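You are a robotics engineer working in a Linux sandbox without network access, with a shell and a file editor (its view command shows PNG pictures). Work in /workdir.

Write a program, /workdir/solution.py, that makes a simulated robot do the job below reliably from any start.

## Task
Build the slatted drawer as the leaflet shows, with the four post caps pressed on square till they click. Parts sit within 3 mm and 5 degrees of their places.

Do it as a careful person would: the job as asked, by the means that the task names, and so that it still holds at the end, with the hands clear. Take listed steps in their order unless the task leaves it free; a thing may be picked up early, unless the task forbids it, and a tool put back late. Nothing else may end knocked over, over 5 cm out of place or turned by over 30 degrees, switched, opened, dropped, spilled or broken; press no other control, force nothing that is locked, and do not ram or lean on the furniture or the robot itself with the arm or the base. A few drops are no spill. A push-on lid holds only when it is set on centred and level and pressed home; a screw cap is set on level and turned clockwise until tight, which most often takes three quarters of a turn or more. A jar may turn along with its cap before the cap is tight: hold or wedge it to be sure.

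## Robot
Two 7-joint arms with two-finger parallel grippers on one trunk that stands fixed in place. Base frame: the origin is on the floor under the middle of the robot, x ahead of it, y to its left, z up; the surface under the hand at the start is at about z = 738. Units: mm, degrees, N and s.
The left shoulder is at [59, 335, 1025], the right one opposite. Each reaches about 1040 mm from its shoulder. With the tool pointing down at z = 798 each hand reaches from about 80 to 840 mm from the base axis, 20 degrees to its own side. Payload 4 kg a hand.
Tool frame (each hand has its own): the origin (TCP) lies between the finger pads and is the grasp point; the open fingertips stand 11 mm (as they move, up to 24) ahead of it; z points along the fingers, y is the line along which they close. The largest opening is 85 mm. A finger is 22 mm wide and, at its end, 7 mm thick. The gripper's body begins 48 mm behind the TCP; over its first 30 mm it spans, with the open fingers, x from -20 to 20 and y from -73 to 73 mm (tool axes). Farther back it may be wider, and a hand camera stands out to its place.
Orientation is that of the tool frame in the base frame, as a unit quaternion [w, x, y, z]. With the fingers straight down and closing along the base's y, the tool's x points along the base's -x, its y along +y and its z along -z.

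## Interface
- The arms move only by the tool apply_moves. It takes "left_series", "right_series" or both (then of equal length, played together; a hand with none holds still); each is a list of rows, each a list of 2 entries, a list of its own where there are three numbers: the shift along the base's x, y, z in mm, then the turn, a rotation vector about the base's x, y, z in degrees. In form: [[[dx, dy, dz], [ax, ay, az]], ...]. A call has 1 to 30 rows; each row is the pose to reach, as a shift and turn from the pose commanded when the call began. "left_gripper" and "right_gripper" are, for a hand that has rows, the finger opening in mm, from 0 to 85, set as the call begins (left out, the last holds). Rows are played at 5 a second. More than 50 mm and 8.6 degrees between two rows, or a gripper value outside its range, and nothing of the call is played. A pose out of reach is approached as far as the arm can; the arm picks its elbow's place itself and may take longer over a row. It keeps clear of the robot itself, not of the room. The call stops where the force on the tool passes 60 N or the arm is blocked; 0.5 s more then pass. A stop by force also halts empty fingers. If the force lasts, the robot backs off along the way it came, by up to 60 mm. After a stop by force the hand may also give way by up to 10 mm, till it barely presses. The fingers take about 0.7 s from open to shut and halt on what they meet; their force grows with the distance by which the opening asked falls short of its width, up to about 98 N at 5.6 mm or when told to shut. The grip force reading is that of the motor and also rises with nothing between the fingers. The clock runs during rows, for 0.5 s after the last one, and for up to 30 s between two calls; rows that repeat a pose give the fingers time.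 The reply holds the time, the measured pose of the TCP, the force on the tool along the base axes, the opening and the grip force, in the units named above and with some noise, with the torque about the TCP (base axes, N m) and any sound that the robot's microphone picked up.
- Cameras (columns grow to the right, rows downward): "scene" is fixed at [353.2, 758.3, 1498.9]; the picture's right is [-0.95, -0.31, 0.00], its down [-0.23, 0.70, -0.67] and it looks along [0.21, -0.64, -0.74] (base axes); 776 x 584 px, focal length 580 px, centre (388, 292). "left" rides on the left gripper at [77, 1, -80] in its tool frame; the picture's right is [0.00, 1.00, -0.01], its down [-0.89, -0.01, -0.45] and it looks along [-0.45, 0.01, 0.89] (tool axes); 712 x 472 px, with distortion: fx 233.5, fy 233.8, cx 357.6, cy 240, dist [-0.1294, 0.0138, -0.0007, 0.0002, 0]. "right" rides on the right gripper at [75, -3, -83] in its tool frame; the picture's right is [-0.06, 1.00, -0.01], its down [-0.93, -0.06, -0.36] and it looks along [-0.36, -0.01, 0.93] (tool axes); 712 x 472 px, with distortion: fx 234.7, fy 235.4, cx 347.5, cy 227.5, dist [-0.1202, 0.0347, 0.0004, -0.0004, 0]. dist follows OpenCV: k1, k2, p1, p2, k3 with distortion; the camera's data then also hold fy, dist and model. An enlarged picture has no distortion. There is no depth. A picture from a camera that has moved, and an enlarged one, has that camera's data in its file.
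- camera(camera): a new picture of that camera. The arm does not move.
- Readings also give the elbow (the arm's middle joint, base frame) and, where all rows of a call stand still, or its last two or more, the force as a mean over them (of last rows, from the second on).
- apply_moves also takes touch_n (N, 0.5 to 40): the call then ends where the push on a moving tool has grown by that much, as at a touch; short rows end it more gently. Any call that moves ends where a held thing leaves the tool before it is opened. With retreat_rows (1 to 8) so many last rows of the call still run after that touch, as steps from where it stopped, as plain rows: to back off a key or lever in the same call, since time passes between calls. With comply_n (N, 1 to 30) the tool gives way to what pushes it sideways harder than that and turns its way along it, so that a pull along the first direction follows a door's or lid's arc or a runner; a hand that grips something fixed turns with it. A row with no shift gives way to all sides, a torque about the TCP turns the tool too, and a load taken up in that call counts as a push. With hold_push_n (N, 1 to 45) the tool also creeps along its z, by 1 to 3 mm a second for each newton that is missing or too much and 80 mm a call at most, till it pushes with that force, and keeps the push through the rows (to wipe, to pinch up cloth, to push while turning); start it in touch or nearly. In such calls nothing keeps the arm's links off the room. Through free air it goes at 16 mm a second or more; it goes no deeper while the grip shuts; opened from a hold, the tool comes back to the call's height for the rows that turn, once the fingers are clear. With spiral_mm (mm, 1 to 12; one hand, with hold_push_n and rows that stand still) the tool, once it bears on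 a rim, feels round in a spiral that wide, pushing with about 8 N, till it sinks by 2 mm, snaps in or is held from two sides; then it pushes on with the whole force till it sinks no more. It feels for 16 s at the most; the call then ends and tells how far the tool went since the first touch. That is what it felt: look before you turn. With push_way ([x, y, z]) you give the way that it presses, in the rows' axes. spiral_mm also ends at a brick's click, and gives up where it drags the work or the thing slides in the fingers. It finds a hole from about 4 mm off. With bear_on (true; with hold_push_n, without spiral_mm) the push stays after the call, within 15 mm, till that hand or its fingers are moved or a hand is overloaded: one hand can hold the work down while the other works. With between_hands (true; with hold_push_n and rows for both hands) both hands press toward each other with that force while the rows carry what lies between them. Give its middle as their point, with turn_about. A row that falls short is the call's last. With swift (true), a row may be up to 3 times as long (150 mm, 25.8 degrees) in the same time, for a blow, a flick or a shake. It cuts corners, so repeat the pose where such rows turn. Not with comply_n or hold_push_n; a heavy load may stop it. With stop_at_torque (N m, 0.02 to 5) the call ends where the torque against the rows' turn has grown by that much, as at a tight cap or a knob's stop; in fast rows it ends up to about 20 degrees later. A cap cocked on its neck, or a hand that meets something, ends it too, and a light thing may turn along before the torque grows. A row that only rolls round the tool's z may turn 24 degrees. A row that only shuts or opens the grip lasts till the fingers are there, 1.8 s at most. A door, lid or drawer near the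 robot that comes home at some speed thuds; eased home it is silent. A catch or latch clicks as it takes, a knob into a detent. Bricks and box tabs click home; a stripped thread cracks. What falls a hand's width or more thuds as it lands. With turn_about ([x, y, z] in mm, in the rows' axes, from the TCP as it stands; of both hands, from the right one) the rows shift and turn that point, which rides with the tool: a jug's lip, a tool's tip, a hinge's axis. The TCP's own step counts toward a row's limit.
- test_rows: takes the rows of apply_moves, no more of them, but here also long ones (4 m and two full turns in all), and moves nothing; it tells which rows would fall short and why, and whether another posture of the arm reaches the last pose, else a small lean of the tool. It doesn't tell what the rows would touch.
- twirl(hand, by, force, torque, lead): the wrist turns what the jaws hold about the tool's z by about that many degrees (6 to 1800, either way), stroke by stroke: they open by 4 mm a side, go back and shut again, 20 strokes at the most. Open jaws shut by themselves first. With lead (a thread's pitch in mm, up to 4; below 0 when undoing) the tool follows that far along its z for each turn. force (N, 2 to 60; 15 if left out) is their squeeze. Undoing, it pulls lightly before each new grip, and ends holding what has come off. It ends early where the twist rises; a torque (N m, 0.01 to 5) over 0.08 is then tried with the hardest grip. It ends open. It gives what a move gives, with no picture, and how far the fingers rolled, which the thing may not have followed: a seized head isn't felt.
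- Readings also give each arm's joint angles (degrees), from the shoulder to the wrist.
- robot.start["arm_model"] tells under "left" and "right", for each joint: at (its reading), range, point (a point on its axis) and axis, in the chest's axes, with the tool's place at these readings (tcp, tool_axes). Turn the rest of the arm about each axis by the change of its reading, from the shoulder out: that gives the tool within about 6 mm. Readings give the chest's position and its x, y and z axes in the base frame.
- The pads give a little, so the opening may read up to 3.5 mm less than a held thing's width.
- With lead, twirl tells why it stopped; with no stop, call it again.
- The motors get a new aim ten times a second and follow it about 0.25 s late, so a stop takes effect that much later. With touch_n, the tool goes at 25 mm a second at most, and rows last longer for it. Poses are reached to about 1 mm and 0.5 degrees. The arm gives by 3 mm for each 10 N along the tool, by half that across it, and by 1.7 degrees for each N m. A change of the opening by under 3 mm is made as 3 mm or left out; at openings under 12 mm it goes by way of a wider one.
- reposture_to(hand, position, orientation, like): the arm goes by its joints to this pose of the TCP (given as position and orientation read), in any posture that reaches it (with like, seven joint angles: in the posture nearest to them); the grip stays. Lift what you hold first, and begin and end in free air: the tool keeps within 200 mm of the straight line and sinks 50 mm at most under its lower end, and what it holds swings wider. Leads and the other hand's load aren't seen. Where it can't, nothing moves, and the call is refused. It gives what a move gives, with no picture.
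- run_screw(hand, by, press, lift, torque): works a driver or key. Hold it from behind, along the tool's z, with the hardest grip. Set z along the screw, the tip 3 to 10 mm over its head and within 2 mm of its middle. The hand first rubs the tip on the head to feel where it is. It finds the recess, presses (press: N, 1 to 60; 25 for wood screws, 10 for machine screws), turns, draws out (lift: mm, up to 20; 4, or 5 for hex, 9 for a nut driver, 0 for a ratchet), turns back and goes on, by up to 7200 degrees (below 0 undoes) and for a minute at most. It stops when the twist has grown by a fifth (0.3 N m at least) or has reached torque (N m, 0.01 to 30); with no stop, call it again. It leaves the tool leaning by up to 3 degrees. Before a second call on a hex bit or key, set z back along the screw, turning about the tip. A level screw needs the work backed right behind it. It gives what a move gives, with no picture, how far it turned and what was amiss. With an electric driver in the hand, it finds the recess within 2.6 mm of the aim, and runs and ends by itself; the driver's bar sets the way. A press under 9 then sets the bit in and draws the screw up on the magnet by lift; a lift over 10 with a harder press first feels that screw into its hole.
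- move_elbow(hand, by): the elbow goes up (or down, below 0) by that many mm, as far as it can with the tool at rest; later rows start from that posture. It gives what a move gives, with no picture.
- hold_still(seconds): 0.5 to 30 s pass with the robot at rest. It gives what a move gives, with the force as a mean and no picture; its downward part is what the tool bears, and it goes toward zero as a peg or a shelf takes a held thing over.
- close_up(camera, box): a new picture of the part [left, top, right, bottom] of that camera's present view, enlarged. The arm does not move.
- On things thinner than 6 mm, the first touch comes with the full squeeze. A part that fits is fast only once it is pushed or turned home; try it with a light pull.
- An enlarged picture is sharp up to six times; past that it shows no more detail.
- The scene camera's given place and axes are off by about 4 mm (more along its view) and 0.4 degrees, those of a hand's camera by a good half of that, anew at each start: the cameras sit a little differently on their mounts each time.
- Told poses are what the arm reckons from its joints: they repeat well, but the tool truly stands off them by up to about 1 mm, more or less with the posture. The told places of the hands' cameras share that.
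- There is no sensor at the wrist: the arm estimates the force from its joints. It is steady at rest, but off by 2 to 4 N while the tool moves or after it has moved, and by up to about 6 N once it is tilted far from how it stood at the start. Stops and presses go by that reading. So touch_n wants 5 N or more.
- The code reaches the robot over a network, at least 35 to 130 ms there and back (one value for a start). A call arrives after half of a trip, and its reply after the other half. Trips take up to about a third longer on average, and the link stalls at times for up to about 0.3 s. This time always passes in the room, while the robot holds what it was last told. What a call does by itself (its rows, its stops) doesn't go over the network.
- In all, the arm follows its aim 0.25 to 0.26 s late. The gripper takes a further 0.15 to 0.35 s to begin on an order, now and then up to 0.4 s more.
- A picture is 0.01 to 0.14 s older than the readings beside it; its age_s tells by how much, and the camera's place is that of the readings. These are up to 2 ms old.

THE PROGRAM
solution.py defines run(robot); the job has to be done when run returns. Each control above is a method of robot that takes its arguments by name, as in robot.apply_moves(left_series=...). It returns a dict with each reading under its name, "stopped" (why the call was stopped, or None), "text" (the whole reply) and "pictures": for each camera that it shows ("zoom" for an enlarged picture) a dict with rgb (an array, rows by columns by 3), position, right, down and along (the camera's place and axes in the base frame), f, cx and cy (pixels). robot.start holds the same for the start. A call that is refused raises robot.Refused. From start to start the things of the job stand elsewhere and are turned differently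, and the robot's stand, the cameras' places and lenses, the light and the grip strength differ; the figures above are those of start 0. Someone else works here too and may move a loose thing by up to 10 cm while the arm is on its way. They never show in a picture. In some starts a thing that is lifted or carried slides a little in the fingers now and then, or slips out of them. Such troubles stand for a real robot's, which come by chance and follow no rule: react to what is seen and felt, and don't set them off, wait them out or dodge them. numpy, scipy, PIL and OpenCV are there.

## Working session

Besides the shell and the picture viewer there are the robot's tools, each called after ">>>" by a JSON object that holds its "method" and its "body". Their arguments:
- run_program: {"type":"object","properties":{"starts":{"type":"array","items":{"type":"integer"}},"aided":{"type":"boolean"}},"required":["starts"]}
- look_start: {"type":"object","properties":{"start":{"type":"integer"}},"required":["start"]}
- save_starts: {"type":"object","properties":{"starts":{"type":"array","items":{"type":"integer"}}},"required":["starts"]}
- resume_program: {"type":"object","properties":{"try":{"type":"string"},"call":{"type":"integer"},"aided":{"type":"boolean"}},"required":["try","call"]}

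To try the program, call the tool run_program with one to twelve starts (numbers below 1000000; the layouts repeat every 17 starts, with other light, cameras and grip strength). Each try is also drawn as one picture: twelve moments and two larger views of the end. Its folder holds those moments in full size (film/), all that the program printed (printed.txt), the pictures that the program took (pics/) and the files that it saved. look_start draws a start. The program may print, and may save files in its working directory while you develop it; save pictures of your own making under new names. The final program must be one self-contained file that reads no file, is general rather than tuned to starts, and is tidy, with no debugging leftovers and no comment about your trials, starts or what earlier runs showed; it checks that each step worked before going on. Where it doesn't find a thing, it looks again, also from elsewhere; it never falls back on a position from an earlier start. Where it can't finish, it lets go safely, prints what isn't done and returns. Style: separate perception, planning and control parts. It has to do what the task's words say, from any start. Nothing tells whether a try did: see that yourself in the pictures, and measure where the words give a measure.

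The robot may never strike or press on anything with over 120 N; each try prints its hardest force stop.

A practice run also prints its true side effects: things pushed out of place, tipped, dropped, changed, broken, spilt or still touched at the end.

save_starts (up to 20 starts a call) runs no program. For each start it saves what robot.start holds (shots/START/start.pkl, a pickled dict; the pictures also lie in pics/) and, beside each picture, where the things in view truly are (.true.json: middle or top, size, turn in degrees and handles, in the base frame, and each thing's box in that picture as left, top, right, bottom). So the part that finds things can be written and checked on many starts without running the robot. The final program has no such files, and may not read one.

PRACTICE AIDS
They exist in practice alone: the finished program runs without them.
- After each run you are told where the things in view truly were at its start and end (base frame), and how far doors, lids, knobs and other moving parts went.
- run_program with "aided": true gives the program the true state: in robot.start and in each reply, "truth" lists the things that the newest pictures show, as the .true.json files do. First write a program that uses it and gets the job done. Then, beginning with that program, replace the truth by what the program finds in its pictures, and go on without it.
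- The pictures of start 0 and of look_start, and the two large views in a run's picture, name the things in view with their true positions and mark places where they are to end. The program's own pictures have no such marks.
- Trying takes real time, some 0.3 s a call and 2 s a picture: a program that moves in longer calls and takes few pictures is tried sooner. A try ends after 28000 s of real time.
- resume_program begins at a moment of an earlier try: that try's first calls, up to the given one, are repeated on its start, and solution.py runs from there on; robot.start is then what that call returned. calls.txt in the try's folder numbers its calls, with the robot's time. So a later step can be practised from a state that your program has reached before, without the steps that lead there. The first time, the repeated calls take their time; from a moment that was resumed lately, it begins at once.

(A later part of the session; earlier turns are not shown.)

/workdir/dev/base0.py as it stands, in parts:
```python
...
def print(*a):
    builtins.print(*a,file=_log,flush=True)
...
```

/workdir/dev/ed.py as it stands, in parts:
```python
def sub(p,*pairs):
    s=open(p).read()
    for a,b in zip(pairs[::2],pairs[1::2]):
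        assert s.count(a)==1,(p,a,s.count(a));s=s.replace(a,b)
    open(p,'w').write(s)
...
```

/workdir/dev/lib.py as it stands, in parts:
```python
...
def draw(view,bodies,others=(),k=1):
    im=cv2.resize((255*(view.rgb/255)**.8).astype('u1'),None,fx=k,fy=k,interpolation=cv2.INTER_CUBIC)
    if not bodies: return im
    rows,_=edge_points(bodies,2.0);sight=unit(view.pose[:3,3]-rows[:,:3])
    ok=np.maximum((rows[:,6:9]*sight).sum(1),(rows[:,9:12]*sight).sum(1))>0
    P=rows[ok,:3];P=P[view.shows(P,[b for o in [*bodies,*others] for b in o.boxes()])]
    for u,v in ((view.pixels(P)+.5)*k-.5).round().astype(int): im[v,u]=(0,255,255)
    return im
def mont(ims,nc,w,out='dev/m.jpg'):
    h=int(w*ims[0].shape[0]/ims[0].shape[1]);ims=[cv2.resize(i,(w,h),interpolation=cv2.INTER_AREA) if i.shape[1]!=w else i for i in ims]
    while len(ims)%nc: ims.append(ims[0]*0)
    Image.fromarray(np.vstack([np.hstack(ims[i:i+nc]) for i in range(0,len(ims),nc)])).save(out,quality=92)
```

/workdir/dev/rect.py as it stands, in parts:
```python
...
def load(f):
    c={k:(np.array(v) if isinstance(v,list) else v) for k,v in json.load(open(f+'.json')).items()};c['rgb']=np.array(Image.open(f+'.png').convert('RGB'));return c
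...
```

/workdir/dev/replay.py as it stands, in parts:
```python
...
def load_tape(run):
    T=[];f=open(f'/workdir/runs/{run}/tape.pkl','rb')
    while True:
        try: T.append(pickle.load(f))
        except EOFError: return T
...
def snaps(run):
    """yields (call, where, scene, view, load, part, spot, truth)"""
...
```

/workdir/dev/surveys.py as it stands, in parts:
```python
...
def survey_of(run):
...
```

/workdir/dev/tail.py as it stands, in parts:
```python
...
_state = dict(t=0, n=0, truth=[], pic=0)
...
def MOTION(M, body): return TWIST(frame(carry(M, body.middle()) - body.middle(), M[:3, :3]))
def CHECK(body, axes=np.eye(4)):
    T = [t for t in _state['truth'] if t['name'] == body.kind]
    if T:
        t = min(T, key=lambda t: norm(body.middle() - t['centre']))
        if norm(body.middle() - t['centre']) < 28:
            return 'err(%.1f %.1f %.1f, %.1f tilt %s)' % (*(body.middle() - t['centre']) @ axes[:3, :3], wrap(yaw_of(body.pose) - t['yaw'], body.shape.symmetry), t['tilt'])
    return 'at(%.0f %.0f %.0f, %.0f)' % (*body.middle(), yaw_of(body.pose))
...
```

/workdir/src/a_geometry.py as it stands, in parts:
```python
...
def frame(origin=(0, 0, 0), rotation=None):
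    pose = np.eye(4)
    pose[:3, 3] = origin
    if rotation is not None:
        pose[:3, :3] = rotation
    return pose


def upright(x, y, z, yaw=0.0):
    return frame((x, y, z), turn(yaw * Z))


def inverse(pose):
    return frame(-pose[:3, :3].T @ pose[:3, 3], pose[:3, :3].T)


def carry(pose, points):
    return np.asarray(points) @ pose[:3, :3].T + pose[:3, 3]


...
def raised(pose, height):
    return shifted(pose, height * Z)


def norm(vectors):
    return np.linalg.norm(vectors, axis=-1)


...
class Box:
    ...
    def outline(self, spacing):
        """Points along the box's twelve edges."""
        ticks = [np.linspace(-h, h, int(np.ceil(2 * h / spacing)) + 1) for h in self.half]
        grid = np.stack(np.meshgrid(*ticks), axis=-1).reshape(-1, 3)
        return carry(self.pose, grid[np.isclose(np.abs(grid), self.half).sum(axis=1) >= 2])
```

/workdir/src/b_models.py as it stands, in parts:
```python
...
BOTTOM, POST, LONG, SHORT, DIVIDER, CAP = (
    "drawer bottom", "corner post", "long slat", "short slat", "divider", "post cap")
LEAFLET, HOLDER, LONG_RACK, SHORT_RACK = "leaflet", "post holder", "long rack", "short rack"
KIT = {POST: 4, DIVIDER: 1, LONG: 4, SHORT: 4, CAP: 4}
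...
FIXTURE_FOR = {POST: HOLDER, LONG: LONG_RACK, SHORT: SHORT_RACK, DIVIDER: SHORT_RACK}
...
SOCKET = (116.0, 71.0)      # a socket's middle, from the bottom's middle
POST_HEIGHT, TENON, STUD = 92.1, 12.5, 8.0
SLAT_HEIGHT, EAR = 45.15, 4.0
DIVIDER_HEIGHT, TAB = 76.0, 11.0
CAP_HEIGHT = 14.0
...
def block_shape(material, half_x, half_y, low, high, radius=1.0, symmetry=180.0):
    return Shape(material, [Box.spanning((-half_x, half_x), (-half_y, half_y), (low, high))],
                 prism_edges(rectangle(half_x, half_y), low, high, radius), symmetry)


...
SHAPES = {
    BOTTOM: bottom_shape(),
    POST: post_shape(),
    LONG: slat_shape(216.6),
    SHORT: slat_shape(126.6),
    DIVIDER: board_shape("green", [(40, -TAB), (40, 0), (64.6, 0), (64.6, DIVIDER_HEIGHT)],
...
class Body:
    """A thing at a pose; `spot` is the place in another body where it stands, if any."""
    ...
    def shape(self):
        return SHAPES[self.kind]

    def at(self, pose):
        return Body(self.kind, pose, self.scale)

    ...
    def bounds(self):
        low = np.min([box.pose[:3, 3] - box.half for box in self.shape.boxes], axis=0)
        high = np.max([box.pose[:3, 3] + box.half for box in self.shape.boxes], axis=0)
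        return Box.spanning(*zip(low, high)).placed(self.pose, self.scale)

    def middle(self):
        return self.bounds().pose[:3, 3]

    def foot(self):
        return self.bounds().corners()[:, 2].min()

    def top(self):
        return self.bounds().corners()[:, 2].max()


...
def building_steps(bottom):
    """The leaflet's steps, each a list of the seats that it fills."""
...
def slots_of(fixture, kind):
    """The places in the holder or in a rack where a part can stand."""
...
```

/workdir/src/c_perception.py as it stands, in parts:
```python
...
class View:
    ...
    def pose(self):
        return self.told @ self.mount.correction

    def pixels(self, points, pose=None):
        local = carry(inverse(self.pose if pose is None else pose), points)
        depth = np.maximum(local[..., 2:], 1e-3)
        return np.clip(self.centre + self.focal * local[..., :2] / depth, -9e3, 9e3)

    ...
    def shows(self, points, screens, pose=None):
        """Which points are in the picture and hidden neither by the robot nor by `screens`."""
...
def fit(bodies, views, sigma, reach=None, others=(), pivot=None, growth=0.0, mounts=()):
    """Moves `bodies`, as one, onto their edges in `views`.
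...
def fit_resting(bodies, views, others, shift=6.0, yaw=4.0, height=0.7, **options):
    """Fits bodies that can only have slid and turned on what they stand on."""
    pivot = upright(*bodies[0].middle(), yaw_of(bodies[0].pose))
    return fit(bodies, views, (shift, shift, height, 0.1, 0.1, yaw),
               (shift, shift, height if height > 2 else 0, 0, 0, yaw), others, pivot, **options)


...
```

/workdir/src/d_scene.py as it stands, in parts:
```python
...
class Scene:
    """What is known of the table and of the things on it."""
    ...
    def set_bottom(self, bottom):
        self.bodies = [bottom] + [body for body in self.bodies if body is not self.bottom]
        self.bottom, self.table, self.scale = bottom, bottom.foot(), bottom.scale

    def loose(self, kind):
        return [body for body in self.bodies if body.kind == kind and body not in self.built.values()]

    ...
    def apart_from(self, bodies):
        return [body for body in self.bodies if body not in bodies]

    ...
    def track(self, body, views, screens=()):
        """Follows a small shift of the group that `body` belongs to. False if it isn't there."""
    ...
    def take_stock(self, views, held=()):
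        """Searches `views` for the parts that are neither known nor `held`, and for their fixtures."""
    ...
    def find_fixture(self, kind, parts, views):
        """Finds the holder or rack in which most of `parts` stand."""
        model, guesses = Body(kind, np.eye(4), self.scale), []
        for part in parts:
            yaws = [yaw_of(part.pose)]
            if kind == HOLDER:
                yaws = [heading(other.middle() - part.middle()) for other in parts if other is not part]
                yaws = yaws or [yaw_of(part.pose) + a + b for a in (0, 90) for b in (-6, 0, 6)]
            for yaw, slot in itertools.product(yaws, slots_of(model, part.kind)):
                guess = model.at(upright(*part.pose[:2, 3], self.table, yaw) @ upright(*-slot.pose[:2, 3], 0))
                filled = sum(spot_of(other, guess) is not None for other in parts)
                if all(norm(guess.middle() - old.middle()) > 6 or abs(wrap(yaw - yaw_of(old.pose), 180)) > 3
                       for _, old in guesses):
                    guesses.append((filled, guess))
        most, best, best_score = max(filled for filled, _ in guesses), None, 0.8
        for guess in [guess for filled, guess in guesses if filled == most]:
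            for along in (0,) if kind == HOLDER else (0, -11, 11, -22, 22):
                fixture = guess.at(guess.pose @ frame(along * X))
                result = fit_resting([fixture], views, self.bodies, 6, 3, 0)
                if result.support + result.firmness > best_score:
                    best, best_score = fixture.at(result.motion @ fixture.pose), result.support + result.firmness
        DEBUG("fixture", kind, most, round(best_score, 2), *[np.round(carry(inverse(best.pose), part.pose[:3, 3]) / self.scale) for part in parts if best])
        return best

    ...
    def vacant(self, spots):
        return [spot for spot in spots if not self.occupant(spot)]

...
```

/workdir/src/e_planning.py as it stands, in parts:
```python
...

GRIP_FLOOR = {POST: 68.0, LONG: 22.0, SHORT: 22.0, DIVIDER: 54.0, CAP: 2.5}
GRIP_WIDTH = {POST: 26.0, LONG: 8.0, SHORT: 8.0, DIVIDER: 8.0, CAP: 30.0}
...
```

```bash
cd /workdir && cat dev/tail.py dev/replay.py dev/lib.py dev/ed.py dev/surveys.py dev/t11.py dev/x3.py; ls runs | tail -30; df -h /workdir | tail -1
```

```text
# ---------------- development harness ----------------
import pickle, time, traceback, os
_state = dict(t=0, n=0, truth=[], pic=0)
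_log = None
def DEBUG(*a):
    print('%3d %6.1f' % (_state['n'], _state['t']), *a, file=_log, flush=True)
def TWIST(T): return '[%.1f %.1f %.1f | %.1f %.1f %.1f]' % (*T[:3, 3], *turn_vector(T[:3, :3]))
def MOTION(M, body): return TWIST(frame(carry(M, body.middle()) - body.middle(), M[:3, :3]))
def CHECK(body, axes=np.eye(4)):
    T = [t for t in _state['truth'] if t['name'] == body.kind]
    if T:
        t = min(T, key=lambda t: norm(body.middle() - t['centre']))
        if norm(body.middle() - t['centre']) < 28:
            return 'err(%.1f %.1f %.1f, %.1f tilt %s)' % (*(body.middle() - t['centre']) @ axes[:3, :3], wrap(yaw_of(body.pose) - t['yaw'], body.shape.symmetry), t['tilt'])
    return 'at(%.0f %.0f %.0f, %.0f)' % (*body.middle(), yaw_of(body.pose))
def VERDICT():
    T = _state['truth']; b = [t for t in T if t['name'] == BOTTOM]
    if not b: return 'no truth'
    b = b[0]; sc = sum(b['size'][:2]) / 430
    B = Body(BOTTOM, upright(*b['centre'][:2], b['centre'][2] + 9 * sc, b['yaw']), sc); out = []
    seats = [s for step in building_steps(B) for s in step]
    for t in T:
        if t['name'] in KIT:
            m = min((Body(s.kind, s.pose, sc) for s in seats if s.kind == t['name']), key=lambda m: norm(m.middle() - t['centre']))
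            out.append((round(norm(m.middle() - t['centre']), 1), round(abs(wrap(yaw_of(m.pose) - t['yaw'], m.shape.symmetry))), t['tilt'], t['name']))
    return 'n=%d worst shift %s yaw %s tilt %s' % (len(out), *[' '.join(map(str, (max(out, key=lambda o: o[k])[k], max(out, key=lambda o: o[k])[3]))) for k in range(3)])
def TRUESCALE(): return ['true %.4f %s' % (sum(t['size'][:2]) / 430, t['foot_top_z']) for t in _state['truth'] if t['name'] == BOTTOM]
def SHOW(*a): return ''
_plain = ('left_', 'right_', 'chest', 't:', 'left joints allow', 'right joints allow')
class Taped:
    def __init__(s, robot):
        s.robot = robot; s.start = robot.start; s.Refused = robot.Refused; s.tape = open('tape.pkl', 'wb'); s.keep('start', {}, robot.start)
    def keep(s, name, kw, r):
        r = dict(r); r['pictures'] = {k: dict(p, rgb=cv2.imencode('.png', np.asarray(p['rgb'], 'u1'))[1]) for k, p in r.get('pictures', {}).items()}
        if name == 'close_up': r['snap'] = snapshot()
        pickle.dump((name, kw, r), s.tape); s.tape.flush(); note(name, kw, r)
    def __getattr__(s, name):
        def call(**kw):
            try: r = getattr(s.robot, name)(**kw)
            except s.Refused as e:
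                DEBUG('REFUSED', name, e); pickle.dump((name, kw, str(e)), s.tape); raise
            s.keep(name, kw, r); return r
        return call
def snapshot():
    import sys
    f = sys._getframe(); names = []; B = None; loc = {}
    while f:
        if isinstance(f.f_locals.get('self'), Builder):
            B = f.f_locals['self']; names.append(f.f_code.co_name)
            for k in ('part', 'spot'):
                if k in f.f_locals: loc.setdefault(k, f.f_locals[k])
        f = f.f_back
    if B is None: return None
    S = B.scene; ix = lambda b: S.bodies.index(b) if b in S.bodies else None
    sp = lambda s: s and (s.kind, ix(s.base), s.local.copy(), s.depth)
    return dict(where=names, table=S.table, scale=S.scale, outline=S.outline, part=ix(loc.get('part')), spot=sp(loc.get('spot')),
                bodies=[(b.kind, b.pose.copy(), b.scale, sp(b.spot), b in S.built.values()) for b in S.bodies],
                hands={h.side: (h.mount.correction.copy(), h.load and (h.load.kind, h.load.pose.copy()), h.pose, h.gap) for h in B.hands})
def note(name, kw, r):
    _state['n'] += name != 'start'; _state['t'] = r.get('t', _state['t'])
    if r.get('truth'): _state['truth'] = r['truth']
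    odd = [l for l in r['text'].split('\n') if l and not l.startswith(_plain) and 'as much as was asked' not in l]
    if name not in ('close_up', 'camera', 'start') and (odd or name != 'apply_moves'): DEBUG('   !', name, ' / '.join(odd)[:300])
_run = run
def run(robot):
    global _log
    _log = open('log.txt', 'w'); c0 = time.process_time()
    try: _run(Taped(robot))
    except Exception: DEBUG(traceback.format_exc()); print(traceback.format_exc()[-300:])
    DEBUG('END cpu', round(time.process_time() - c0), VERDICT())
# usage: replay.py RUN [call numbers to draw,...]  -> re-runs src against the taped replies
exec(open('/workdir/dev/lib.py').read())
_t=open('/workdir/dev/tail.py').read();exec(_t[:_t.index('_run = run')])
def load_tape(run):
    T=[];f=open(f'/workdir/runs/{run}/tape.pkl','rb')
    while True:
        try: T.append(pickle.load(f))
        except EOFError: return T
def decode(r):
    r=dict(r);r['pictures']={k:dict(p,rgb=cv2.imdecode(p['rgb'],1)) for k,p in r['pictures'].items()};return r
class End(BaseException): pass
class Fake:
    class Refused(Exception): pass
    def __init__(s,run): s.T=load_tape(run);s.start=decode(s.T[0][2]);s.i=0;_state['n']=0;s.stop=len(s.T)-1
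    def __getattr__(s,name):
        def call(**kw):
            s.i+=1
            if s.i>s.stop: raise End('tape ended')
            n,k,r=s.T[s.i]
            if n!=name: raise End(f'diverged at {s.i}: {n} vs {name}')
            if isinstance(r,str): raise s.Refused(r)
            note(n,k,r);return decode(r)
        return call
IMS=[];WANT=set()
def SHOW(views,bodies,motion,screens=()):
    if _state['n'] in WANT:
        for v in views[:2]:
            K=float(os.environ.get('K',1));bb=[b.at(motion@b.pose) for b in bodies];im=draw(v,bb,screens,K)
            if K>1:
                u,w=np.int32(np.array(eval(os.environ.get('C','(356,200)')))*K);im=im[max(w-237,0):,max(u-356,0):]
            c=np.zeros((475,712,3),'u1');im=im[:475,:712];c[:im.shape[0],:im.shape[1]]=im;cv2.putText(c,'%d %s'%(_state['n'],bodies[0].kind),(5,20),0,.7,(255,0,0),2);IMS.append(c)
    return ''
_log=sys.stdout if os.environ.get('V') or sys.argv[0].endswith('replay.py') else open(os.devnull,'w')
if sys.argv[0].endswith('replay.py'):
    R=Fake(sys.argv[1]);WANT=set(eval(sys.argv[2]+',')) if len(sys.argv)>2 else set()
    if WANT: R.stop=max(WANT)
    B=Builder(R)
    try: B.build()
    except (End,Trouble) as e: print('END',e)
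    if IMS: mont(IMS,min(len(IMS),3 if len(IMS)!=4 else 2),600 if len(IMS)>4 else 712)
def mkview(r,c,tool,gap):
    v=View(decode(r)['pictures']['zoom'],Mount(c),[b.placed(tool) for b in finger_boxes(gap)]);v.tool=tool;return v
def snaps(run):
    """yields (call, where, scene, view, load, part, spot, truth)"""
    from types import SimpleNamespace as NS
    for i,(n,k,r) in enumerate(load_tape(run)):
        if n!='close_up' or isinstance(r,str) or not r.get('snap') or k['camera']=='scene': continue
        s=r['snap'];S=Scene();S.table,S.scale,S.outline=s['table'],s['scale'],s['outline'];S.bodies=[Body(*b[:3]) for b in s['bodies']]
        sp=lambda t:t and Spot(t[0],None if t[1] is None else S.bodies[t[1]],t[2],t[3])
        for b,t in zip(S.bodies,s['bodies']):
            b.spot=sp(t[3])
            if t[4]: S.built[b.spot]=b
            if b.kind==BOTTOM: S.bottom=b
        c,l,tool,gap=s['hands'][k['camera']];_state['truth']=r.get('truth') or [];_state['n']=i
        yield NS(i=i,where=s['where'],S=S,side=k['camera'],tool=tool,mk=lambda r=r,c=c,tool=tool,gap=gap:mkview(r,c,tool,gap),gap=gap,load=l and Body(*l,S.scale),part=None if s['part'] is None else S.bodies[s['part']],spot=sp(s['spot']),truth=r.get('truth'),raw=s)
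import glob,sys,pickle,time,os
def DEBUG(*a):
    if os.environ.get('V'): print('   ',*a)
for f in sorted(glob.glob('/workdir/src/*.py')): exec(compile(open(f).read(),f,'exec'))
from PIL import Image
def draw(view,bodies,others=(),k=1):
    im=cv2.resize((255*(view.rgb/255)**.8).astype('u1'),None,fx=k,fy=k,interpolation=cv2.INTER_CUBIC)
    if not bodies: return im
    rows,_=edge_points(bodies,2.0);sight=unit(view.pose[:3,3]-rows[:,:3])
    ok=np.maximum((rows[:,6:9]*sight).sum(1),(rows[:,9:12]*sight).sum(1))>0
    P=rows[ok,:3];P=P[view.shows(P,[b for o in [*bodies,*others] for b in o.boxes()])]
    for u,v in ((view.pixels(P)+.5)*k-.5).round().astype(int): im[v,u]=(0,255,255)
    return im
def mont(ims,nc,w,out='dev/m.jpg'):
    h=int(w*ims[0].shape[0]/ims[0].shape[1]);ims=[cv2.resize(i,(w,h),interpolation=cv2.INTER_AREA) if i.shape[1]!=w else i for i in ims]
    while len(ims)%nc: ims.append(ims[0]*0)
    Image.fromarray(np.vstack([np.hstack(ims[i:i+nc]) for i in range(0,len(ims),nc)])).save(out,quality=92)
def sub(p,*pairs):
    s=open(p).read()
    for a,b in zip(pairs[::2],pairs[1::2]):
        assert s.count(a)==1,(p,a,s.count(a));s=s.replace(a,b)
    open(p,'w').write(s)
def between(p,a,b,new):
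    s=open(p).read();i=s.index(a);j=s.index(b,i) if b else len(s);open(p,'w').write(s[:i]+new+s[j:])
# caches (views, calibrated scene, truth) of the first survey of each run
exec(open('/workdir/dev/replay.py').read())
def survey_of(run):
    sn=[];
    for s in snaps(run):
        if 'get_bearings' not in s.where: break
        sn.append(s)
    M={h:Mount(v[0]) for h,v in s.raw['hands'].items()};views=[]
    for q in sn: v=q.mk();v.mount=M[q.side];views.append(v)
    T=load_tape(run)[0][2].get('truth');_state['truth']=T or []
    return views,s.S,T
# take_stock on recorded surveys, with random colour casts
exec(open('/workdir/dev/surveys.py').read())
from multiprocessing import Pool
def one(a):
    global DEBUG
    run,seed=a;L=[];DEBUG=lambda *a:L.append(a)
    views,S0,T=survey_of(run);rng=np.random.default_rng(seed*100+len(run)+int(run[9:]))
    g=np.exp(rng.normal(0,.05,3)+rng.normal(0,.15)) if seed else np.ones(3)
    for v in views: v.rgb=np.clip(v.rgb*g,0,255).astype('f4')
    S=Scene();S.set_bottom(S0.bottom);S.bodies+=[b for b in S0.bodies if b.kind==LEAFLET];t=time.process_time();S.take_stock(views)
    bad=[t['name'] for t in T if not any(b.kind==t['name'] and norm(b.middle()-t['centre'])<2.5 and abs(wrap(yaw_of(b.pose)-t['yaw'],b.shape.symmetry))<4 for b in S.bodies)]
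    return '%s %d %s n=%d nobase=%d bad=%s finds=%d fix=%s xmin=%d %.0fs'%(run,seed,np.round(g,2),len(S.bodies),sum(b.kind in FIXTURE_FOR and not b.base for b in S.bodies),bad,sum(l[0]=='find' for l in L),[float(l[3]) for l in L if l[0]=='fixture'],S.outline[:,0].min(),time.process_time()-t)
runs=[r[5:] for p in sys.argv[2:] for r in sorted(glob.glob('runs/'+p))]
with Pool(os.cpu_count()) as P:
    for l in P.imap(one,[(r,s) for r in runs for s in eval(sys.argv[1])]):
        if 'n=22 nobase=0 bad=[]' not in l or os.environ.get('A'): print(l)
print('done',len(runs))

# experiment: deliberate offsets for the wiggle, forced examine for boards, fingertip press for one cap
_lower = Builder.lower; _cnt = Counter()
def lower(self, hand, spot, nudge):
    _cnt[spot.kind] += 1; n = _cnt[spot.kind]
    if spot.kind == POST and n <= 0:
        for d in [[(1.5, 0), (-1.5, 0), (0, 1.5), (0, -1.5)], [(2.5, 0), (0, -2.5), (-1.8, 1.8)], [(1.5, 1.5), (-1.5, -1.5), (1.5, -1.5)], [(-2.5, 0), (0, 2.5)]][n - 1]:
            DEBUG('  TRY', d, _lower(self, hand, spot, d)); self.draw_out(hand, spot); self.sight(hand, spot)
    if spot.kind == LONG and n in (1, 3, 6): return _lower(self, hand, spot, {1: (0, 3), 3: (4, 0), 6: (-4, 0)}[n])
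    if spot.kind == SHORT and n in (1, 4): return _lower(self, hand, spot, {1: (4, 0), 4: (0, 2)}[n])
    if spot.kind == DIVIDER and n == 2: return _lower(self, hand, spot, (0, 3.5))
    if spot.kind == CAP and n in (1, 2): return _lower(self, hand, spot, {1: (2, 0), 2: (0, 2.5)}[n])
    return _lower(self, hand, spot, nudge)
Builder.lower = lower
_press = Hand.press
def press(self):
    _cnt['p'] += 1
    return self.clicked if _cnt['p'] in (1, 3) else _press(self)
Hand.press = press
011_start0
011_start1
011_start10
011_start13
011_start2
011_start3
011_start4
011_start5
011_start6
011_start7
011_start8
011_start9
012_start13
012_start2
012_start4
013_start13
013_start2
013_start4
014_start102
014_start104
014_start106
014_start107
014_start108
014_start109
014_start111
014_start113
014_start114
014_start116
014_start117
014_start118
/dev/vda        252G  5.1G   77G   7% /
```

```bash
cd /workdir && cat > dev/t16.py <<'EOF'
# support statistics of tight fits: present parts, absent parts, parts sitting too high
exec(open('/workdir/dev/replay.py').read())
from multiprocessing import Pool
def groups(run):
    cur=None;out=[]
    for s in snaps(run):
        w='put' if s.where[0]=='put' else 'inspect' if 'inspect' in s.where else 'review' if 'recover' in s.where and 'survey' in s.where else None
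        if w is None: cur=None;continue
        if cur and cur[0]==w and w!='put' and len(cur[1])<(16 if w=='review' else 8): cur[1].append(s)
        else: cur=(w,[s]);out.append(cur)
    return out
def tight(part,views,others):
    r=fit([part],views,(0.7,0.7,1.0,0.4,0.4,0.4),None,others)
    return r.support,r.firmness,r.spread[2]
def one(run):
    R=[]
    for w,ss in groups(run):
        S=ss[0].S;views=[s.mk() for s in ss]
        parts=[ss[0].part] if w=='put' else [b for b in S.bodies if b.base]
        for base in {p.base for p in parts if p.base}: S.track(base,views)
        _state['truth']=ss[-1].truth or []
        for p in parts:
            R.append((run,ss[-1].i,w,'is',p.kind,*tight(p,views,S.apart_from([p])),CHECK(p)))
            if w!='review':
                R.append((run,ss[-1].i,w,'high',p.kind,*tight(p.at(raised(p.pose,-8)),views,S.apart_from([p])),''))
        if w=='review':
            for seat in S.vacant([s for st in building_steps(S.bottom) for s in st]+[s for k in FIXTURE_FOR for f in S.loose(FIXTURE_FOR[k]) for s in slots_of(f,k)]):
                R.append((run,ss[-1].i,w,'absent',seat.kind,*tight(Body(seat.kind,seat.pose,S.scale),views,S.bodies),seat.base.kind))
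    return R
if __name__=='__main__':
    runs=[r[5:] for p in sys.argv[1:] for r in sorted(glob.glob('runs/'+p))]
    with Pool(2) as P: R=sum(P.map(one,runs,1),[])
    pickle.dump(R,open('/tmp/t16.pkl','wb'))
    for w in ('put','review','inspect'):
        for k in KIT:
            print(w,k,*['%s n=%d %s |'%(c,len(a),np.round(np.percentile(a,[0,5,50,95,100]),2)) for c in ('is','high','absent') if len(a:=[r[5] for r in R if r[2:5]==(w,c,k)])])
EOF
OMP_NUM_THREADS=1 python3 dev/t16.py '014*'
```

```text
put corner post is n=47 [0.91 0.93 0.97 0.99 1.  ] | high n=47 [0.68 0.74 0.82 0.97 0.98] |
put divider is n=21 [0.83 0.84 0.97 1.   1.  ] | high n=21 [0.73 0.78 0.94 0.98 0.98] |
put long slat is n=44 [0.81 0.85 0.95 0.99 0.99] | high n=44 [0.78 0.81 0.94 0.99 1.  ] |
put short slat is n=43 [0.81 0.83 0.93 0.97 0.99] | high n=43 [0.54 0.73 0.92 0.97 0.98] |
put post cap is n=32 [0.82 0.87 0.98 1.   1.  ] | high n=32 [0.39 0.44 0.51 1.   1.  ] |
review corner post is n=63 [0.78 0.81 0.88 0.92 0.93] | absent n=73 [0.09 0.17 0.26 0.36 0.39] |
review divider is n=17 [0.86 0.86 0.95 0.97 0.98] | absent n=61 [0.02 0.02 0.11 0.26 0.35] |
review long slat is n=62 [0.56 0.7  0.89 0.95 0.98] | absent n=74 [0.08 0.13 0.2  0.71 0.88] |
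review short slat is n=62 [0.57 0.68 0.91 0.96 0.98] | absent n=80 [0.09 0.18 0.29 0.55 0.94] |
review post cap absent n=68 [0.09 0.19 0.3  0.37 0.39] |
inspect corner post is n=32 [0.71 0.74 0.82 0.91 0.92] | high n=32 [0.7  0.73 0.79 0.87 0.89] |
inspect divider is n=8 [0.84 0.86 0.91 0.95 0.96] | high n=8 [0.83 0.83 0.9  0.94 0.96] |
inspect long slat is n=32 [0.85 0.87 0.92 0.94 0.97] | high n=32 [0.66 0.71 0.82 0.94 0.94] |
inspect short slat is n=32 [0.82 0.85 0.94 0.97 0.98] | high n=32 [0.62 0.68 0.78 0.85 0.86] |
inspect post cap is n=32 [0.85 0.87 0.91 0.95 0.96] | high n=32 [0.83 0.86 0.91 0.95 0.95] |
```

```bash
cd /workdir && python3 - <<'EOF'
import pickle,numpy as np
R=pickle.load(open('/tmp/t16.pkl','rb'))
for r in R:
    if r[2]=='review' and ((r[3]=='is' and r[5]<0.75) or (r[3]=='absent' and r[5]>0.42)): print(*r[:5],np.round(r[5:8],2),r[8])
EOF
grep -E "fixture|TROUBLE" runs/014_start111/log.txt | cut -c1-200
```

```text
014_start104 102 review is long slat [0.62 0.58 0.62] err(0.4 -0.8 -0.3, 0.3 tilt 0)
014_start104 102 review is long slat [0.71 0.69 0.58] err(0.2 0.4 -0.8, 0.3 tilt 0)
014_start104 102 review is long slat [0.56 0.5  0.61] err(0.5 -0.2 -0.5, 0.5 tilt 0)
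014_start104 102 review is short slat [0.64 0.61 0.61] err(1.1 -0.3 -0.4, -0.2 tilt 0)
014_start104 102 review is short slat [0.57 0.5  0.67] err(1.5 -0.6 -0.0, -0.5 tilt 0)
014_start104 102 review is short slat [0.68 0.61 0.61] err(0.8 -0.5 0.1, -0.3 tilt 0)
014_start111 192 review absent long slat [0.58 0.42 0.45] drawer bottom
014_start111 192 review absent short slat [0.58 0.42 0.44] drawer bottom
014_start111 192 review absent short slat [0.48 0.38 0.39] drawer bottom
014_start111 192 review absent long slat [0.64 0.46 0.58] long rack
014_start111 192 review absent long slat [0.64 0.56 0.54] long rack
014_start111 192 review absent long slat [0.63 0.51 0.52] long rack
014_start111 254 review absent long slat [0.49 0.19 0.45] drawer bottom
014_start111 254 review absent long slat [0.79 0.37 0.49] drawer bottom
014_start111 254 review absent short slat [0.67 0.43 0.41] drawer bottom
014_start111 254 review absent short slat [0.5  0.38 0.33] drawer bottom
014_start111 312 review absent long slat [0.42 0.25 0.59] drawer bottom
014_start111 312 review absent long slat [0.67 0.28 0.59] drawer bottom
014_start111 312 review absent short slat [0.52 0.41 0.5 ] drawer bottom
014_start111 402 review absent short slat [0.52 0.46 0.38] drawer bottom
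014_start111 436 review absent short slat [0.55 0.43 0.33] drawer bottom
014_start111 470 review absent long slat [0.87 0.53 0.67] drawer bottom
014_start111 470 review absent short slat [0.48 0.29 0.53] drawer bottom
014_start116 304 review is short slat [0.59 0.53 0.37] err(0.2 0.0 -1.9, 0.1 tilt 0)
014_start116 304 review is long slat [0.74 0.73 0.38] err(0.8 0.1 -1.6, 0.1 tilt 0)
014_start116 340 review is long slat [0.74 0.64 0.54] err(-0.0 -0.2 -1.4, 0.1 tilt 0)
014_start116 340 review is long slat [0.68 0.49 0.42] err(1.3 0.2 -1.5, 0.1 tilt 0)
014_start116 340 review is short slat [0.74 0.72 0.35] err(0.8 0.9 -1.4, 0.1 tilt 0)
014_start116 340 review absent long slat [0.88 0.85 0.3 ] drawer bottom
014_start116 374 review is long slat [0.7  0.39 0.5 ] err(1.2 -0.1 -2.0, 0.1 tilt 0)
014_start116 374 review is short slat [0.72 0.32 0.37] err(0.7 0.6 -1.8, 0.1 tilt 0)
014_start116 374 review is short slat [0.73 0.44 0.51] err(0.4 -0.2 -1.8, 0.1 tilt 0)
014_start116 374 review absent long slat [0.85 0.82 0.37] drawer bottom
014_start117 343 review absent short slat [0.94 0.82 0.71] drawer bottom
014_start117 377 review absent short slat [0.92 0.87 0.71] drawer bottom
 58  101.0 fixture post holder 4 1.93 [-29.  -0.  19.] [87.  0. 19.] [-87.  -0.  18.] [29. -0. 19.]
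 58  101.0 fixture long rack 4 1.36 [-0. -9. 12.] [ 0. 26. 12.] [ -0. -43.  12.] [-0. 60. 11.]
 58  101.0 fixture short rack 5 1.62 [-0. 34. 12.] [-0. 68. 12.] [-0. -0. 12.] [ -0. -34.  12.] [  0. -69.  26.]
158  327.8 TROUBLE no long slat can be taken to its place
220  430.4 TROUBLE a divider does not stand as it was put
276  522.6 TROUBLE a short slat slipped out of the left hand
367  699.1 TROUBLE no short slat can be taken to its place
402  744.3 TROUBLE no short slat can be taken to its place
436  789.4 TROUBLE no long slat can be taken to its place
470  834.0 TROUBLE no long slat can be taken to its place
```

```bash
cd /workdir && cat > dev/t17.py <<'EOF'
exec(open('/workdir/dev/replay.py').read())
for run in sys.argv[1:]:
    T=[r for n,k,r in load_tape(run) if not isinstance(r,str) and r.get('truth')]
    T=T[-1]['truth'];b=[t for t in T if t['name']==BOTTOM][0];sc=sum(b['size'][:2])/430
    B=Body(BOTTOM,upright(*b['centre'][:2],b['centre'][2]+9*sc,b['yaw']),sc)
    print(run,b)
    seats=[s for st in building_steps(B) for s in st]
    for t in T:
        if t['name'] in KIT:
            m=min((Body(s.kind,s.pose,sc) for s in seats if s.kind==t['name']),key=lambda m:norm(m.middle()-t['centre']))
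            print('  ',t['name'],np.round((t['centre']-m.middle())@B.pose[:3,:3],1),t['foot_top_z'],np.round([m.foot(),m.top()],1),t['tilt'])
EOF
python3 dev/t17.py 014_start113 014_start116; grep calibration runs/014_start11[36]/log.txt
```

```text
014_start113 {'name': 'drawer bottom', 'centre': [536.0, 276.0, 757.0], 'size': [262.0, 171.0, 18.0], 'yaw': 4.0, 'tilt': 0, 'foot_top_z': [747.0, 766.0]}
   corner post [ 0.3 -2.5 -2.2] [752.0, 865.0] [753.5 866.9] 0
   corner post [-1.6 -0.7 -2.2] [752.0, 865.0] [753.5 866.9] 0
   corner post [ 1.5 -0.3 -2.2] [752.0, 865.0] [753.5 866.9] 0
   corner post [ 0.6  1.4 -2.2] [752.0, 865.0] [753.5 866.9] 0
   long slat [-1.   0.4 -0.3] [811.0, 856.0] [811.5 857. ] 0
   long slat [-0.1 -1.3 -0.3] [811.0, 856.0] [811.5 857. ] 0
   long slat [ 0.   0.3 -0.8] [766.0, 811.0] [766.1 811.5] 0
   long slat [ 0.9 -1.4 -0.8] [766.0, 811.0] [766.1 811.5] 0
   short slat [-0.6 -1.1 -0.8] [766.0, 811.0] [766.1 811.5] 0
   short slat [ 1.6  1.  -0.8] [766.0, 811.0] [766.1 811.5] 0
   short slat [ 0.6  1.1 -0.3] [811.0, 856.0] [811.5 857. ] 0
   short slat [-0.7 -2.1 -0.3] [811.0, 856.0] [811.5 857. ] 0
   divider [ 0.   0.  -1.8] [754.0, 841.0] [755.  842.6] 0
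   post cap [ 0.6  1.4 -1.9] [857.0, 871.0] [858.8 872.9] 0
   post cap [ 1.5 -0.3 -1.9] [857.0, 871.0] [858.8 872.9] 0
014_start116 {'name': 'drawer bottom', 'centre': [555.0, 96.0, 740.0], 'size': [242.0, 158.0, 17.0], 'yaw': -108.0, 'tilt': 0, 'foot_top_z': [731.0, 748.0]}
   corner post [ 0.6 -1.  -2.1] [735.0, 840.0] [736.7 841.5] 0
   corner post [ 0.8  0.8 -2.1] [735.0, 840.0] [736.7 841.5] 0
   corner post [-0.8 -0.8 -2.1] [735.0, 840.0] [736.7 841.5] 0
   corner post [-1.5  0.7 -2.1] [735.0, 840.0] [736.7 841.5] 0
   long slat [-0.1 -0.9 -0.4] [790.0, 832.0] [790.4 832.4] 0
   long slat [ 0.1  0.9 -0.4] [790.0, 832.0] [790.4 832.4] 0
   long slat [-0.8  0.6 -0.4] [748.0, 790.0] [748.4 790.4] 0
   long slat [-0.1 -0.9 -0.4] [748.0, 790.0] [748.4 790.4] 0
   short slat [-0.7  0.1 -0.4] [748.0, 790.0] [748.4 790.4] 0
   short slat [ 0.7 -0.1 -0.4] [748.0, 790.0] [748.4 790.4] 0
   short slat [-0.7  0.1 -0.4] [790.0, 832.0] [790.4 832.4] 0
   short slat [ 0.7 -0.1 -0.4] [790.0, 832.0] [790.4 832.4] 0
   divider [ 0.   0.  -1.6] [737.0, 818.0] [738.1 819.1] 0
   post cap [ 104.4 -110.7 -102.6] [731.0, 744.0] [834.  847.1] 0
   post cap [ 336.4   64.3 -102.6] [731.0, 744.0] [834.  847.1] 0
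runs/014_start113/log.txt: 57   96.0 calibration start 1.0011 [ 5.341e+02  2.768e+02  7.656e+02 -0.000e+00 -3.000e-01  4.000e-01
runs/014_start113/log.txt: 57   96.0 calibration 1.0028 747.7 0.95 [0.3 0.3 0.5 | -0.0 -0.1 -0.2] [-1.5 1.9 2.5 | 0.1 0.1 -0.2] err(-1.0 -0.3 -0.7, -0.5 tilt 0) ['true 1.0070 [747.0, 766.0]']
runs/014_start116/log.txt: 57   93.7 calibration start 0.9265 [ 5.534e+02  9.580e+01  7.477e+02 -0.000e+00  1.100e+00 -0.000e+00
runs/014_start116/log.txt: 57   93.7 calibration 0.9277 731.0 0.94 [1.5 1.4 -1.7 | 0.3 -0.1 0.1] [1.9 0.8 2.5 | 0.2 -0.1 -0.0] err(0.4 -0.2 -1.1, -0.3 tilt 0) ['true 0.9302 [731.0, 748.0]']
```

```bash
cd /workdir && cat > dev/t17.py <<'EOF'
exec(open('/workdir/dev/replay.py').read())
from collections import defaultdict
D=defaultdict(list)
for run in [r[5:] for p in sys.argv[1:] for r in sorted(glob.glob('runs/'+p))]:
    TT=[r for n,k,r in load_tape(run) if not isinstance(r,str) and r.get('truth')]
    for tag,T in (('start',TT[0]['truth']),('end',TT[-1]['truth'])):
        b=[t for t in T if t['name']==BOTTOM][0];sc=sum(b['size'][:2])/430
        z0=(b['centre'][2]-9*sc+b['foot_top_z'][0]+b['foot_top_z'][1]-18*sc)/3
        for t in T:
            if t['tilt']>2 or (tag=='end' and norm(np.subtract(t['centre'],b['centre'])[:2])>150): continue
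            f,p=(np.array(t['foot_top_z'])-z0)/sc
            D[tag,t['name'],int(f>50)].append((f,p))
for k in sorted(D): print(k,len(D[k]),np.round(np.mean(D[k],0),2),np.round(np.std(D[k],0),2))
EOF
python3 dev/t17.py '011*' '014*'
```

```text
('end', 'corner post', 0) 89 [  3.96 116.69] [0.25 0.36]
('end', 'divider', 0) 15 [ 5.96 93.02] [0.24 0.33]
('end', 'drawer bottom', 0) 24 [-0.09 18.07] [0.26 0.24]
('end', 'long slat', 0) 38 [18.02 62.9 ] [0.31 0.35]
('end', 'long slat', 1) 34 [ 62.93 108.04] [0.35 0.35]
('end', 'post cap', 0) 2 [-0.26 14.14] [0. 0.]
('end', 'post cap', 1) 26 [108.61 122.66] [0.28 0.38]
('end', 'short slat', 0) 39 [18.03 62.89] [0.32 0.35]
('end', 'short slat', 1) 32 [ 62.92 108.03] [0.34 0.34]
('start', 'corner post', 0) 96 [  5.99 118.74] [0.27 0.38]
('start', 'divider', 0) 24 [ 16.09 103.03] [0.23 0.37]
('start', 'drawer bottom', 0) 24 [-0.09 18.07] [0.26 0.24]
('start', 'long slat', 0) 96 [11.92 57.12] [0.32 0.33]
('start', 'post cap', 0) 48 [ 0.04 13.98] [0.27 0.3 ]
('start', 'short slat', 0) 96 [11.92 57.12] [0.32 0.33]
```

```bash
cd /workdir && python3 - <<'EOF'
exec(open('dev/ed.py').read())
sub('src/b_models.py','POST_HEIGHT, TENON, STUD = 92.1, 12.5, 8.0','POST_HEIGHT, TENON, STUD = 90.7, 14.0, 8.0',
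 'SLAT_HEIGHT, EAR = 45.15, 4.0','SLAT_HEIGHT, EAR = 45.0, 4.0','DIVIDER_HEIGHT, TAB = 76.0, 11.0','DIVIDER_HEIGHT, TAB = 75.0, 12.0')
sub('src/e_planning.py','{POST: 68.0, LONG: 22.0, SHORT: 22.0, DIVIDER: 54.0, CAP: 2.5}','{POST: 66.5, LONG: 22.0, SHORT: 22.0, DIVIDER: 53.0, CAP: 2.5}')
sub('src/d_scene.py','''                result = fit_resting([fixture], views, self.bodies, 6, 3, 0)
''','''                slide = 1 if kind == HOLDER else 6
                result = fit([fixture], views, (slide, 1, 0, 0, 0, 1), (slide, 1, 0, 0, 0, 9 / slide), self.bodies)
                DEBUG("   guess", along, round(result.support, 2), round(result.firmness, 2), MOTION(result.motion, fixture))
''')
EOF
cat > /tmp/a.py <<'EOF'
exec(open('/workdir/dev/surveys.py').read())
views,S0,T=survey_of('014_start111')
def DEBUG(*a):
    if a[0] in('   guess','fixture'): print(*a)
S=Scene();S.set_bottom(S0.bottom);S.bodies+=[b for b in S0.bodies if b.kind==LEAFLET];S.take_stock(views)
r=S.loose(LONG_RACK)[0];ims=[]
for v in sorted(views,key=lambda v:-v.shows(r.bounds().outline(10),[]).mean()+norm(v.pose[:3,3]-r.middle())/1000)[:4]:
    im=draw(v,[r],S.apart_from([r]),2);u,w=np.int32(v.pixels(r.middle())*2);c=np.zeros((400,500,3),'u1');im=im[max(w-200,0):,max(u-250,0):][:400,:500];c[:im.shape[0],:im.shape[1]]=im;ims.append(c)
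mont(ims,2,500)
EOF
OMP_NUM_THREADS=1 python3 /tmp/a.py
```

```text
   guess 0 0.97 0.95 [-0.0 0.1 0.0 | -0.0 -0.0 -0.0]
fixture post holder 4 1.93 [-29.   0.  20.] [87.  0. 20.] [29.  0. 20.] [-87.  -0.  20.]
   guess 0 0.76 0.72 [2.7 -0.2 -0.0 | 0.0 -0.0 -0.1]
   guess -11 0.76 0.72 [4.3 10.7 -0.0 | 0.0 -0.0 -0.1]
   guess 11 0.76 0.73 [1.0 -11.0 -0.0 | 0.0 -0.0 -0.1]
   guess -22 0.37 0.23 [0.6 -7.1 -0.0 | -0.0 -0.0 -0.3]
   guess 22 0.49 0.33 [4.6 -7.0 -0.0 | 0.0 0.0 -1.0]
fixture long rack 4 1.49 [ -0. -14.  12.] [ 0. 21. 12.] [ -0. -49.  12.] [-0. 55. 11.]
   guess 0 0.81 0.81 [-0.1 0.0 -0.0 | 0.0 -0.0 0.0]
   guess -11 0.81 0.8 [2.4 10.8 -0.0 | 0.0 -0.0 0.0]
   guess 11 0.81 0.8 [-2.5 -10.7 -0.0 | 0.0 -0.0 0.0]
   guess -22 0.38 0.31 [0.1 1.4 -0.0 | -0.0 -0.0 -0.2]
   guess 22 0.47 0.37 [-1.8 -6.8 -0.0 | -0.0 -0.0 -0.8]
fixture short rack 5 1.61 [ 0. 34. 12.] [-0. 68. 12.] [-0. -0. 12.] [ -0. -34.  12.] [  0. -69.  27.]
```

View /workdir/dev/m.jpg

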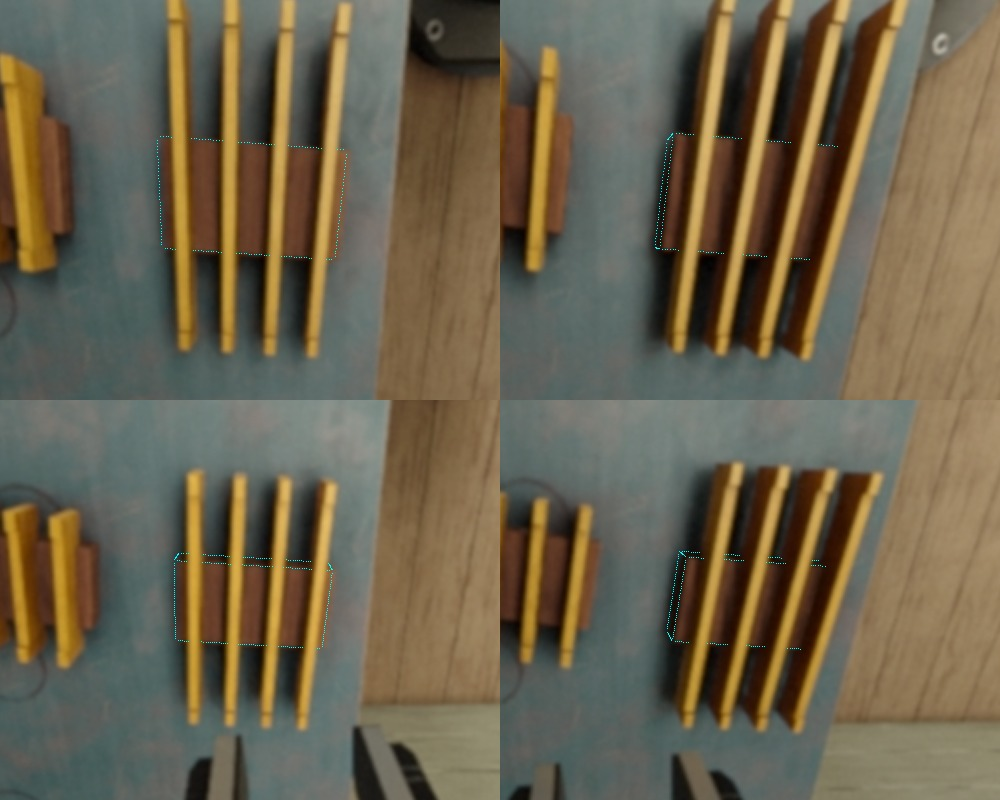

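```bash
cd /workdir && cat > /tmp/a.py <<'EOF'
exec(open('/workdir/dev/surveys.py').read())
for run in ('014_start111','014_start116','014_start102','011_start0'):
  views,S0,T=survey_of(run)
  S=Scene();S.set_bottom(S0.bottom);S.bodies+=[b for b in S0.bodies if b.kind==LEAFLET];S.take_stock(views)
  for kind,n in ((LONG_RACK,2),(SHORT_RACK,2.5)):
    r=S.loose(kind)[0];old=SHAPES[kind];P=[b for b in S.bodies if b.base is r];out=[]
    ys=np.sort([carry(inverse(r.pose),p.pose[:3,3])[1] for p in P]);r.pose=r.pose@frame(ys.mean()*Y)
    for d in (0,-1,-2,-3,-4,-5,-6):
        SHAPES[kind]=block_shape('brown',37,n*34+d,0,28)
        f=fit([r],views,(6,.1,0,0,0,1),None,S.apart_from([r]));out.append(round(f.support,2))
    o2=[]
    for d in (-2,-1,0,1,2):
        SHAPES[kind]=block_shape('brown',37+d,n*34-3,0,28)
        f=fit([r],views,(6,.1,0,0,0,1),None,S.apart_from([r]));o2.append(round(f.support,2))
    SHAPES[kind]=old
    print(run,round(S.scale,3),kind,np.round(np.diff(ys)/S.scale,1),*out,'|',*o2)
EOF
OMP_NUM_THREADS=1 python3 /tmp/a.py
```

```text
014_start111 0.969 long rack [34.6 34.9 34.1] 0.71 0.7 0.67 0.69 0.78 0.71 0.72 | 0.57 0.64 0.69 0.69 0.58
014_start111 0.969 short rack [34.6 33.9 34.1 34.2] 0.81 0.8 0.78 0.74 0.69 0.75 0.74 | 0.63 0.71 0.74 0.71 0.57
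014_start116 0.928 long rack [34.  34.4 34.1] 0.8 0.79 0.74 0.74 0.78 0.83 0.8 | 0.65 0.74 0.74 0.72 0.66
014_start116 0.928 short rack [34.  34.2 34.2 34.1] 0.82 0.8 0.79 0.77 0.7 0.69 0.7 | 0.65 0.73 0.77 0.75 0.68
014_start102 0.946 long rack [34.2 34.2 33.9] 0.95 0.93 0.86 0.87 0.82 0.81 0.83 | 0.77 0.84 0.87 0.84 0.75
014_start102 0.946 short rack [34.  34.1 33.8 34.4] 0.93 0.91 0.89 0.87 0.8 0.82 0.81 | 0.72 0.82 0.87 0.85 0.76
011_start0 0.946 long rack [34.2 34.4 34.1] 0.82 0.83 0.8 0.79 0.79 0.76 0.77 | 0.74 0.81 0.79 0.78 0.72
011_start0 0.946 short rack [33.7 34.1 33.9 34.1] 0.88 0.87 0.84 0.83 0.77 0.69 0.68 | 0.74 0.81 0.83 0.82 0.77
```

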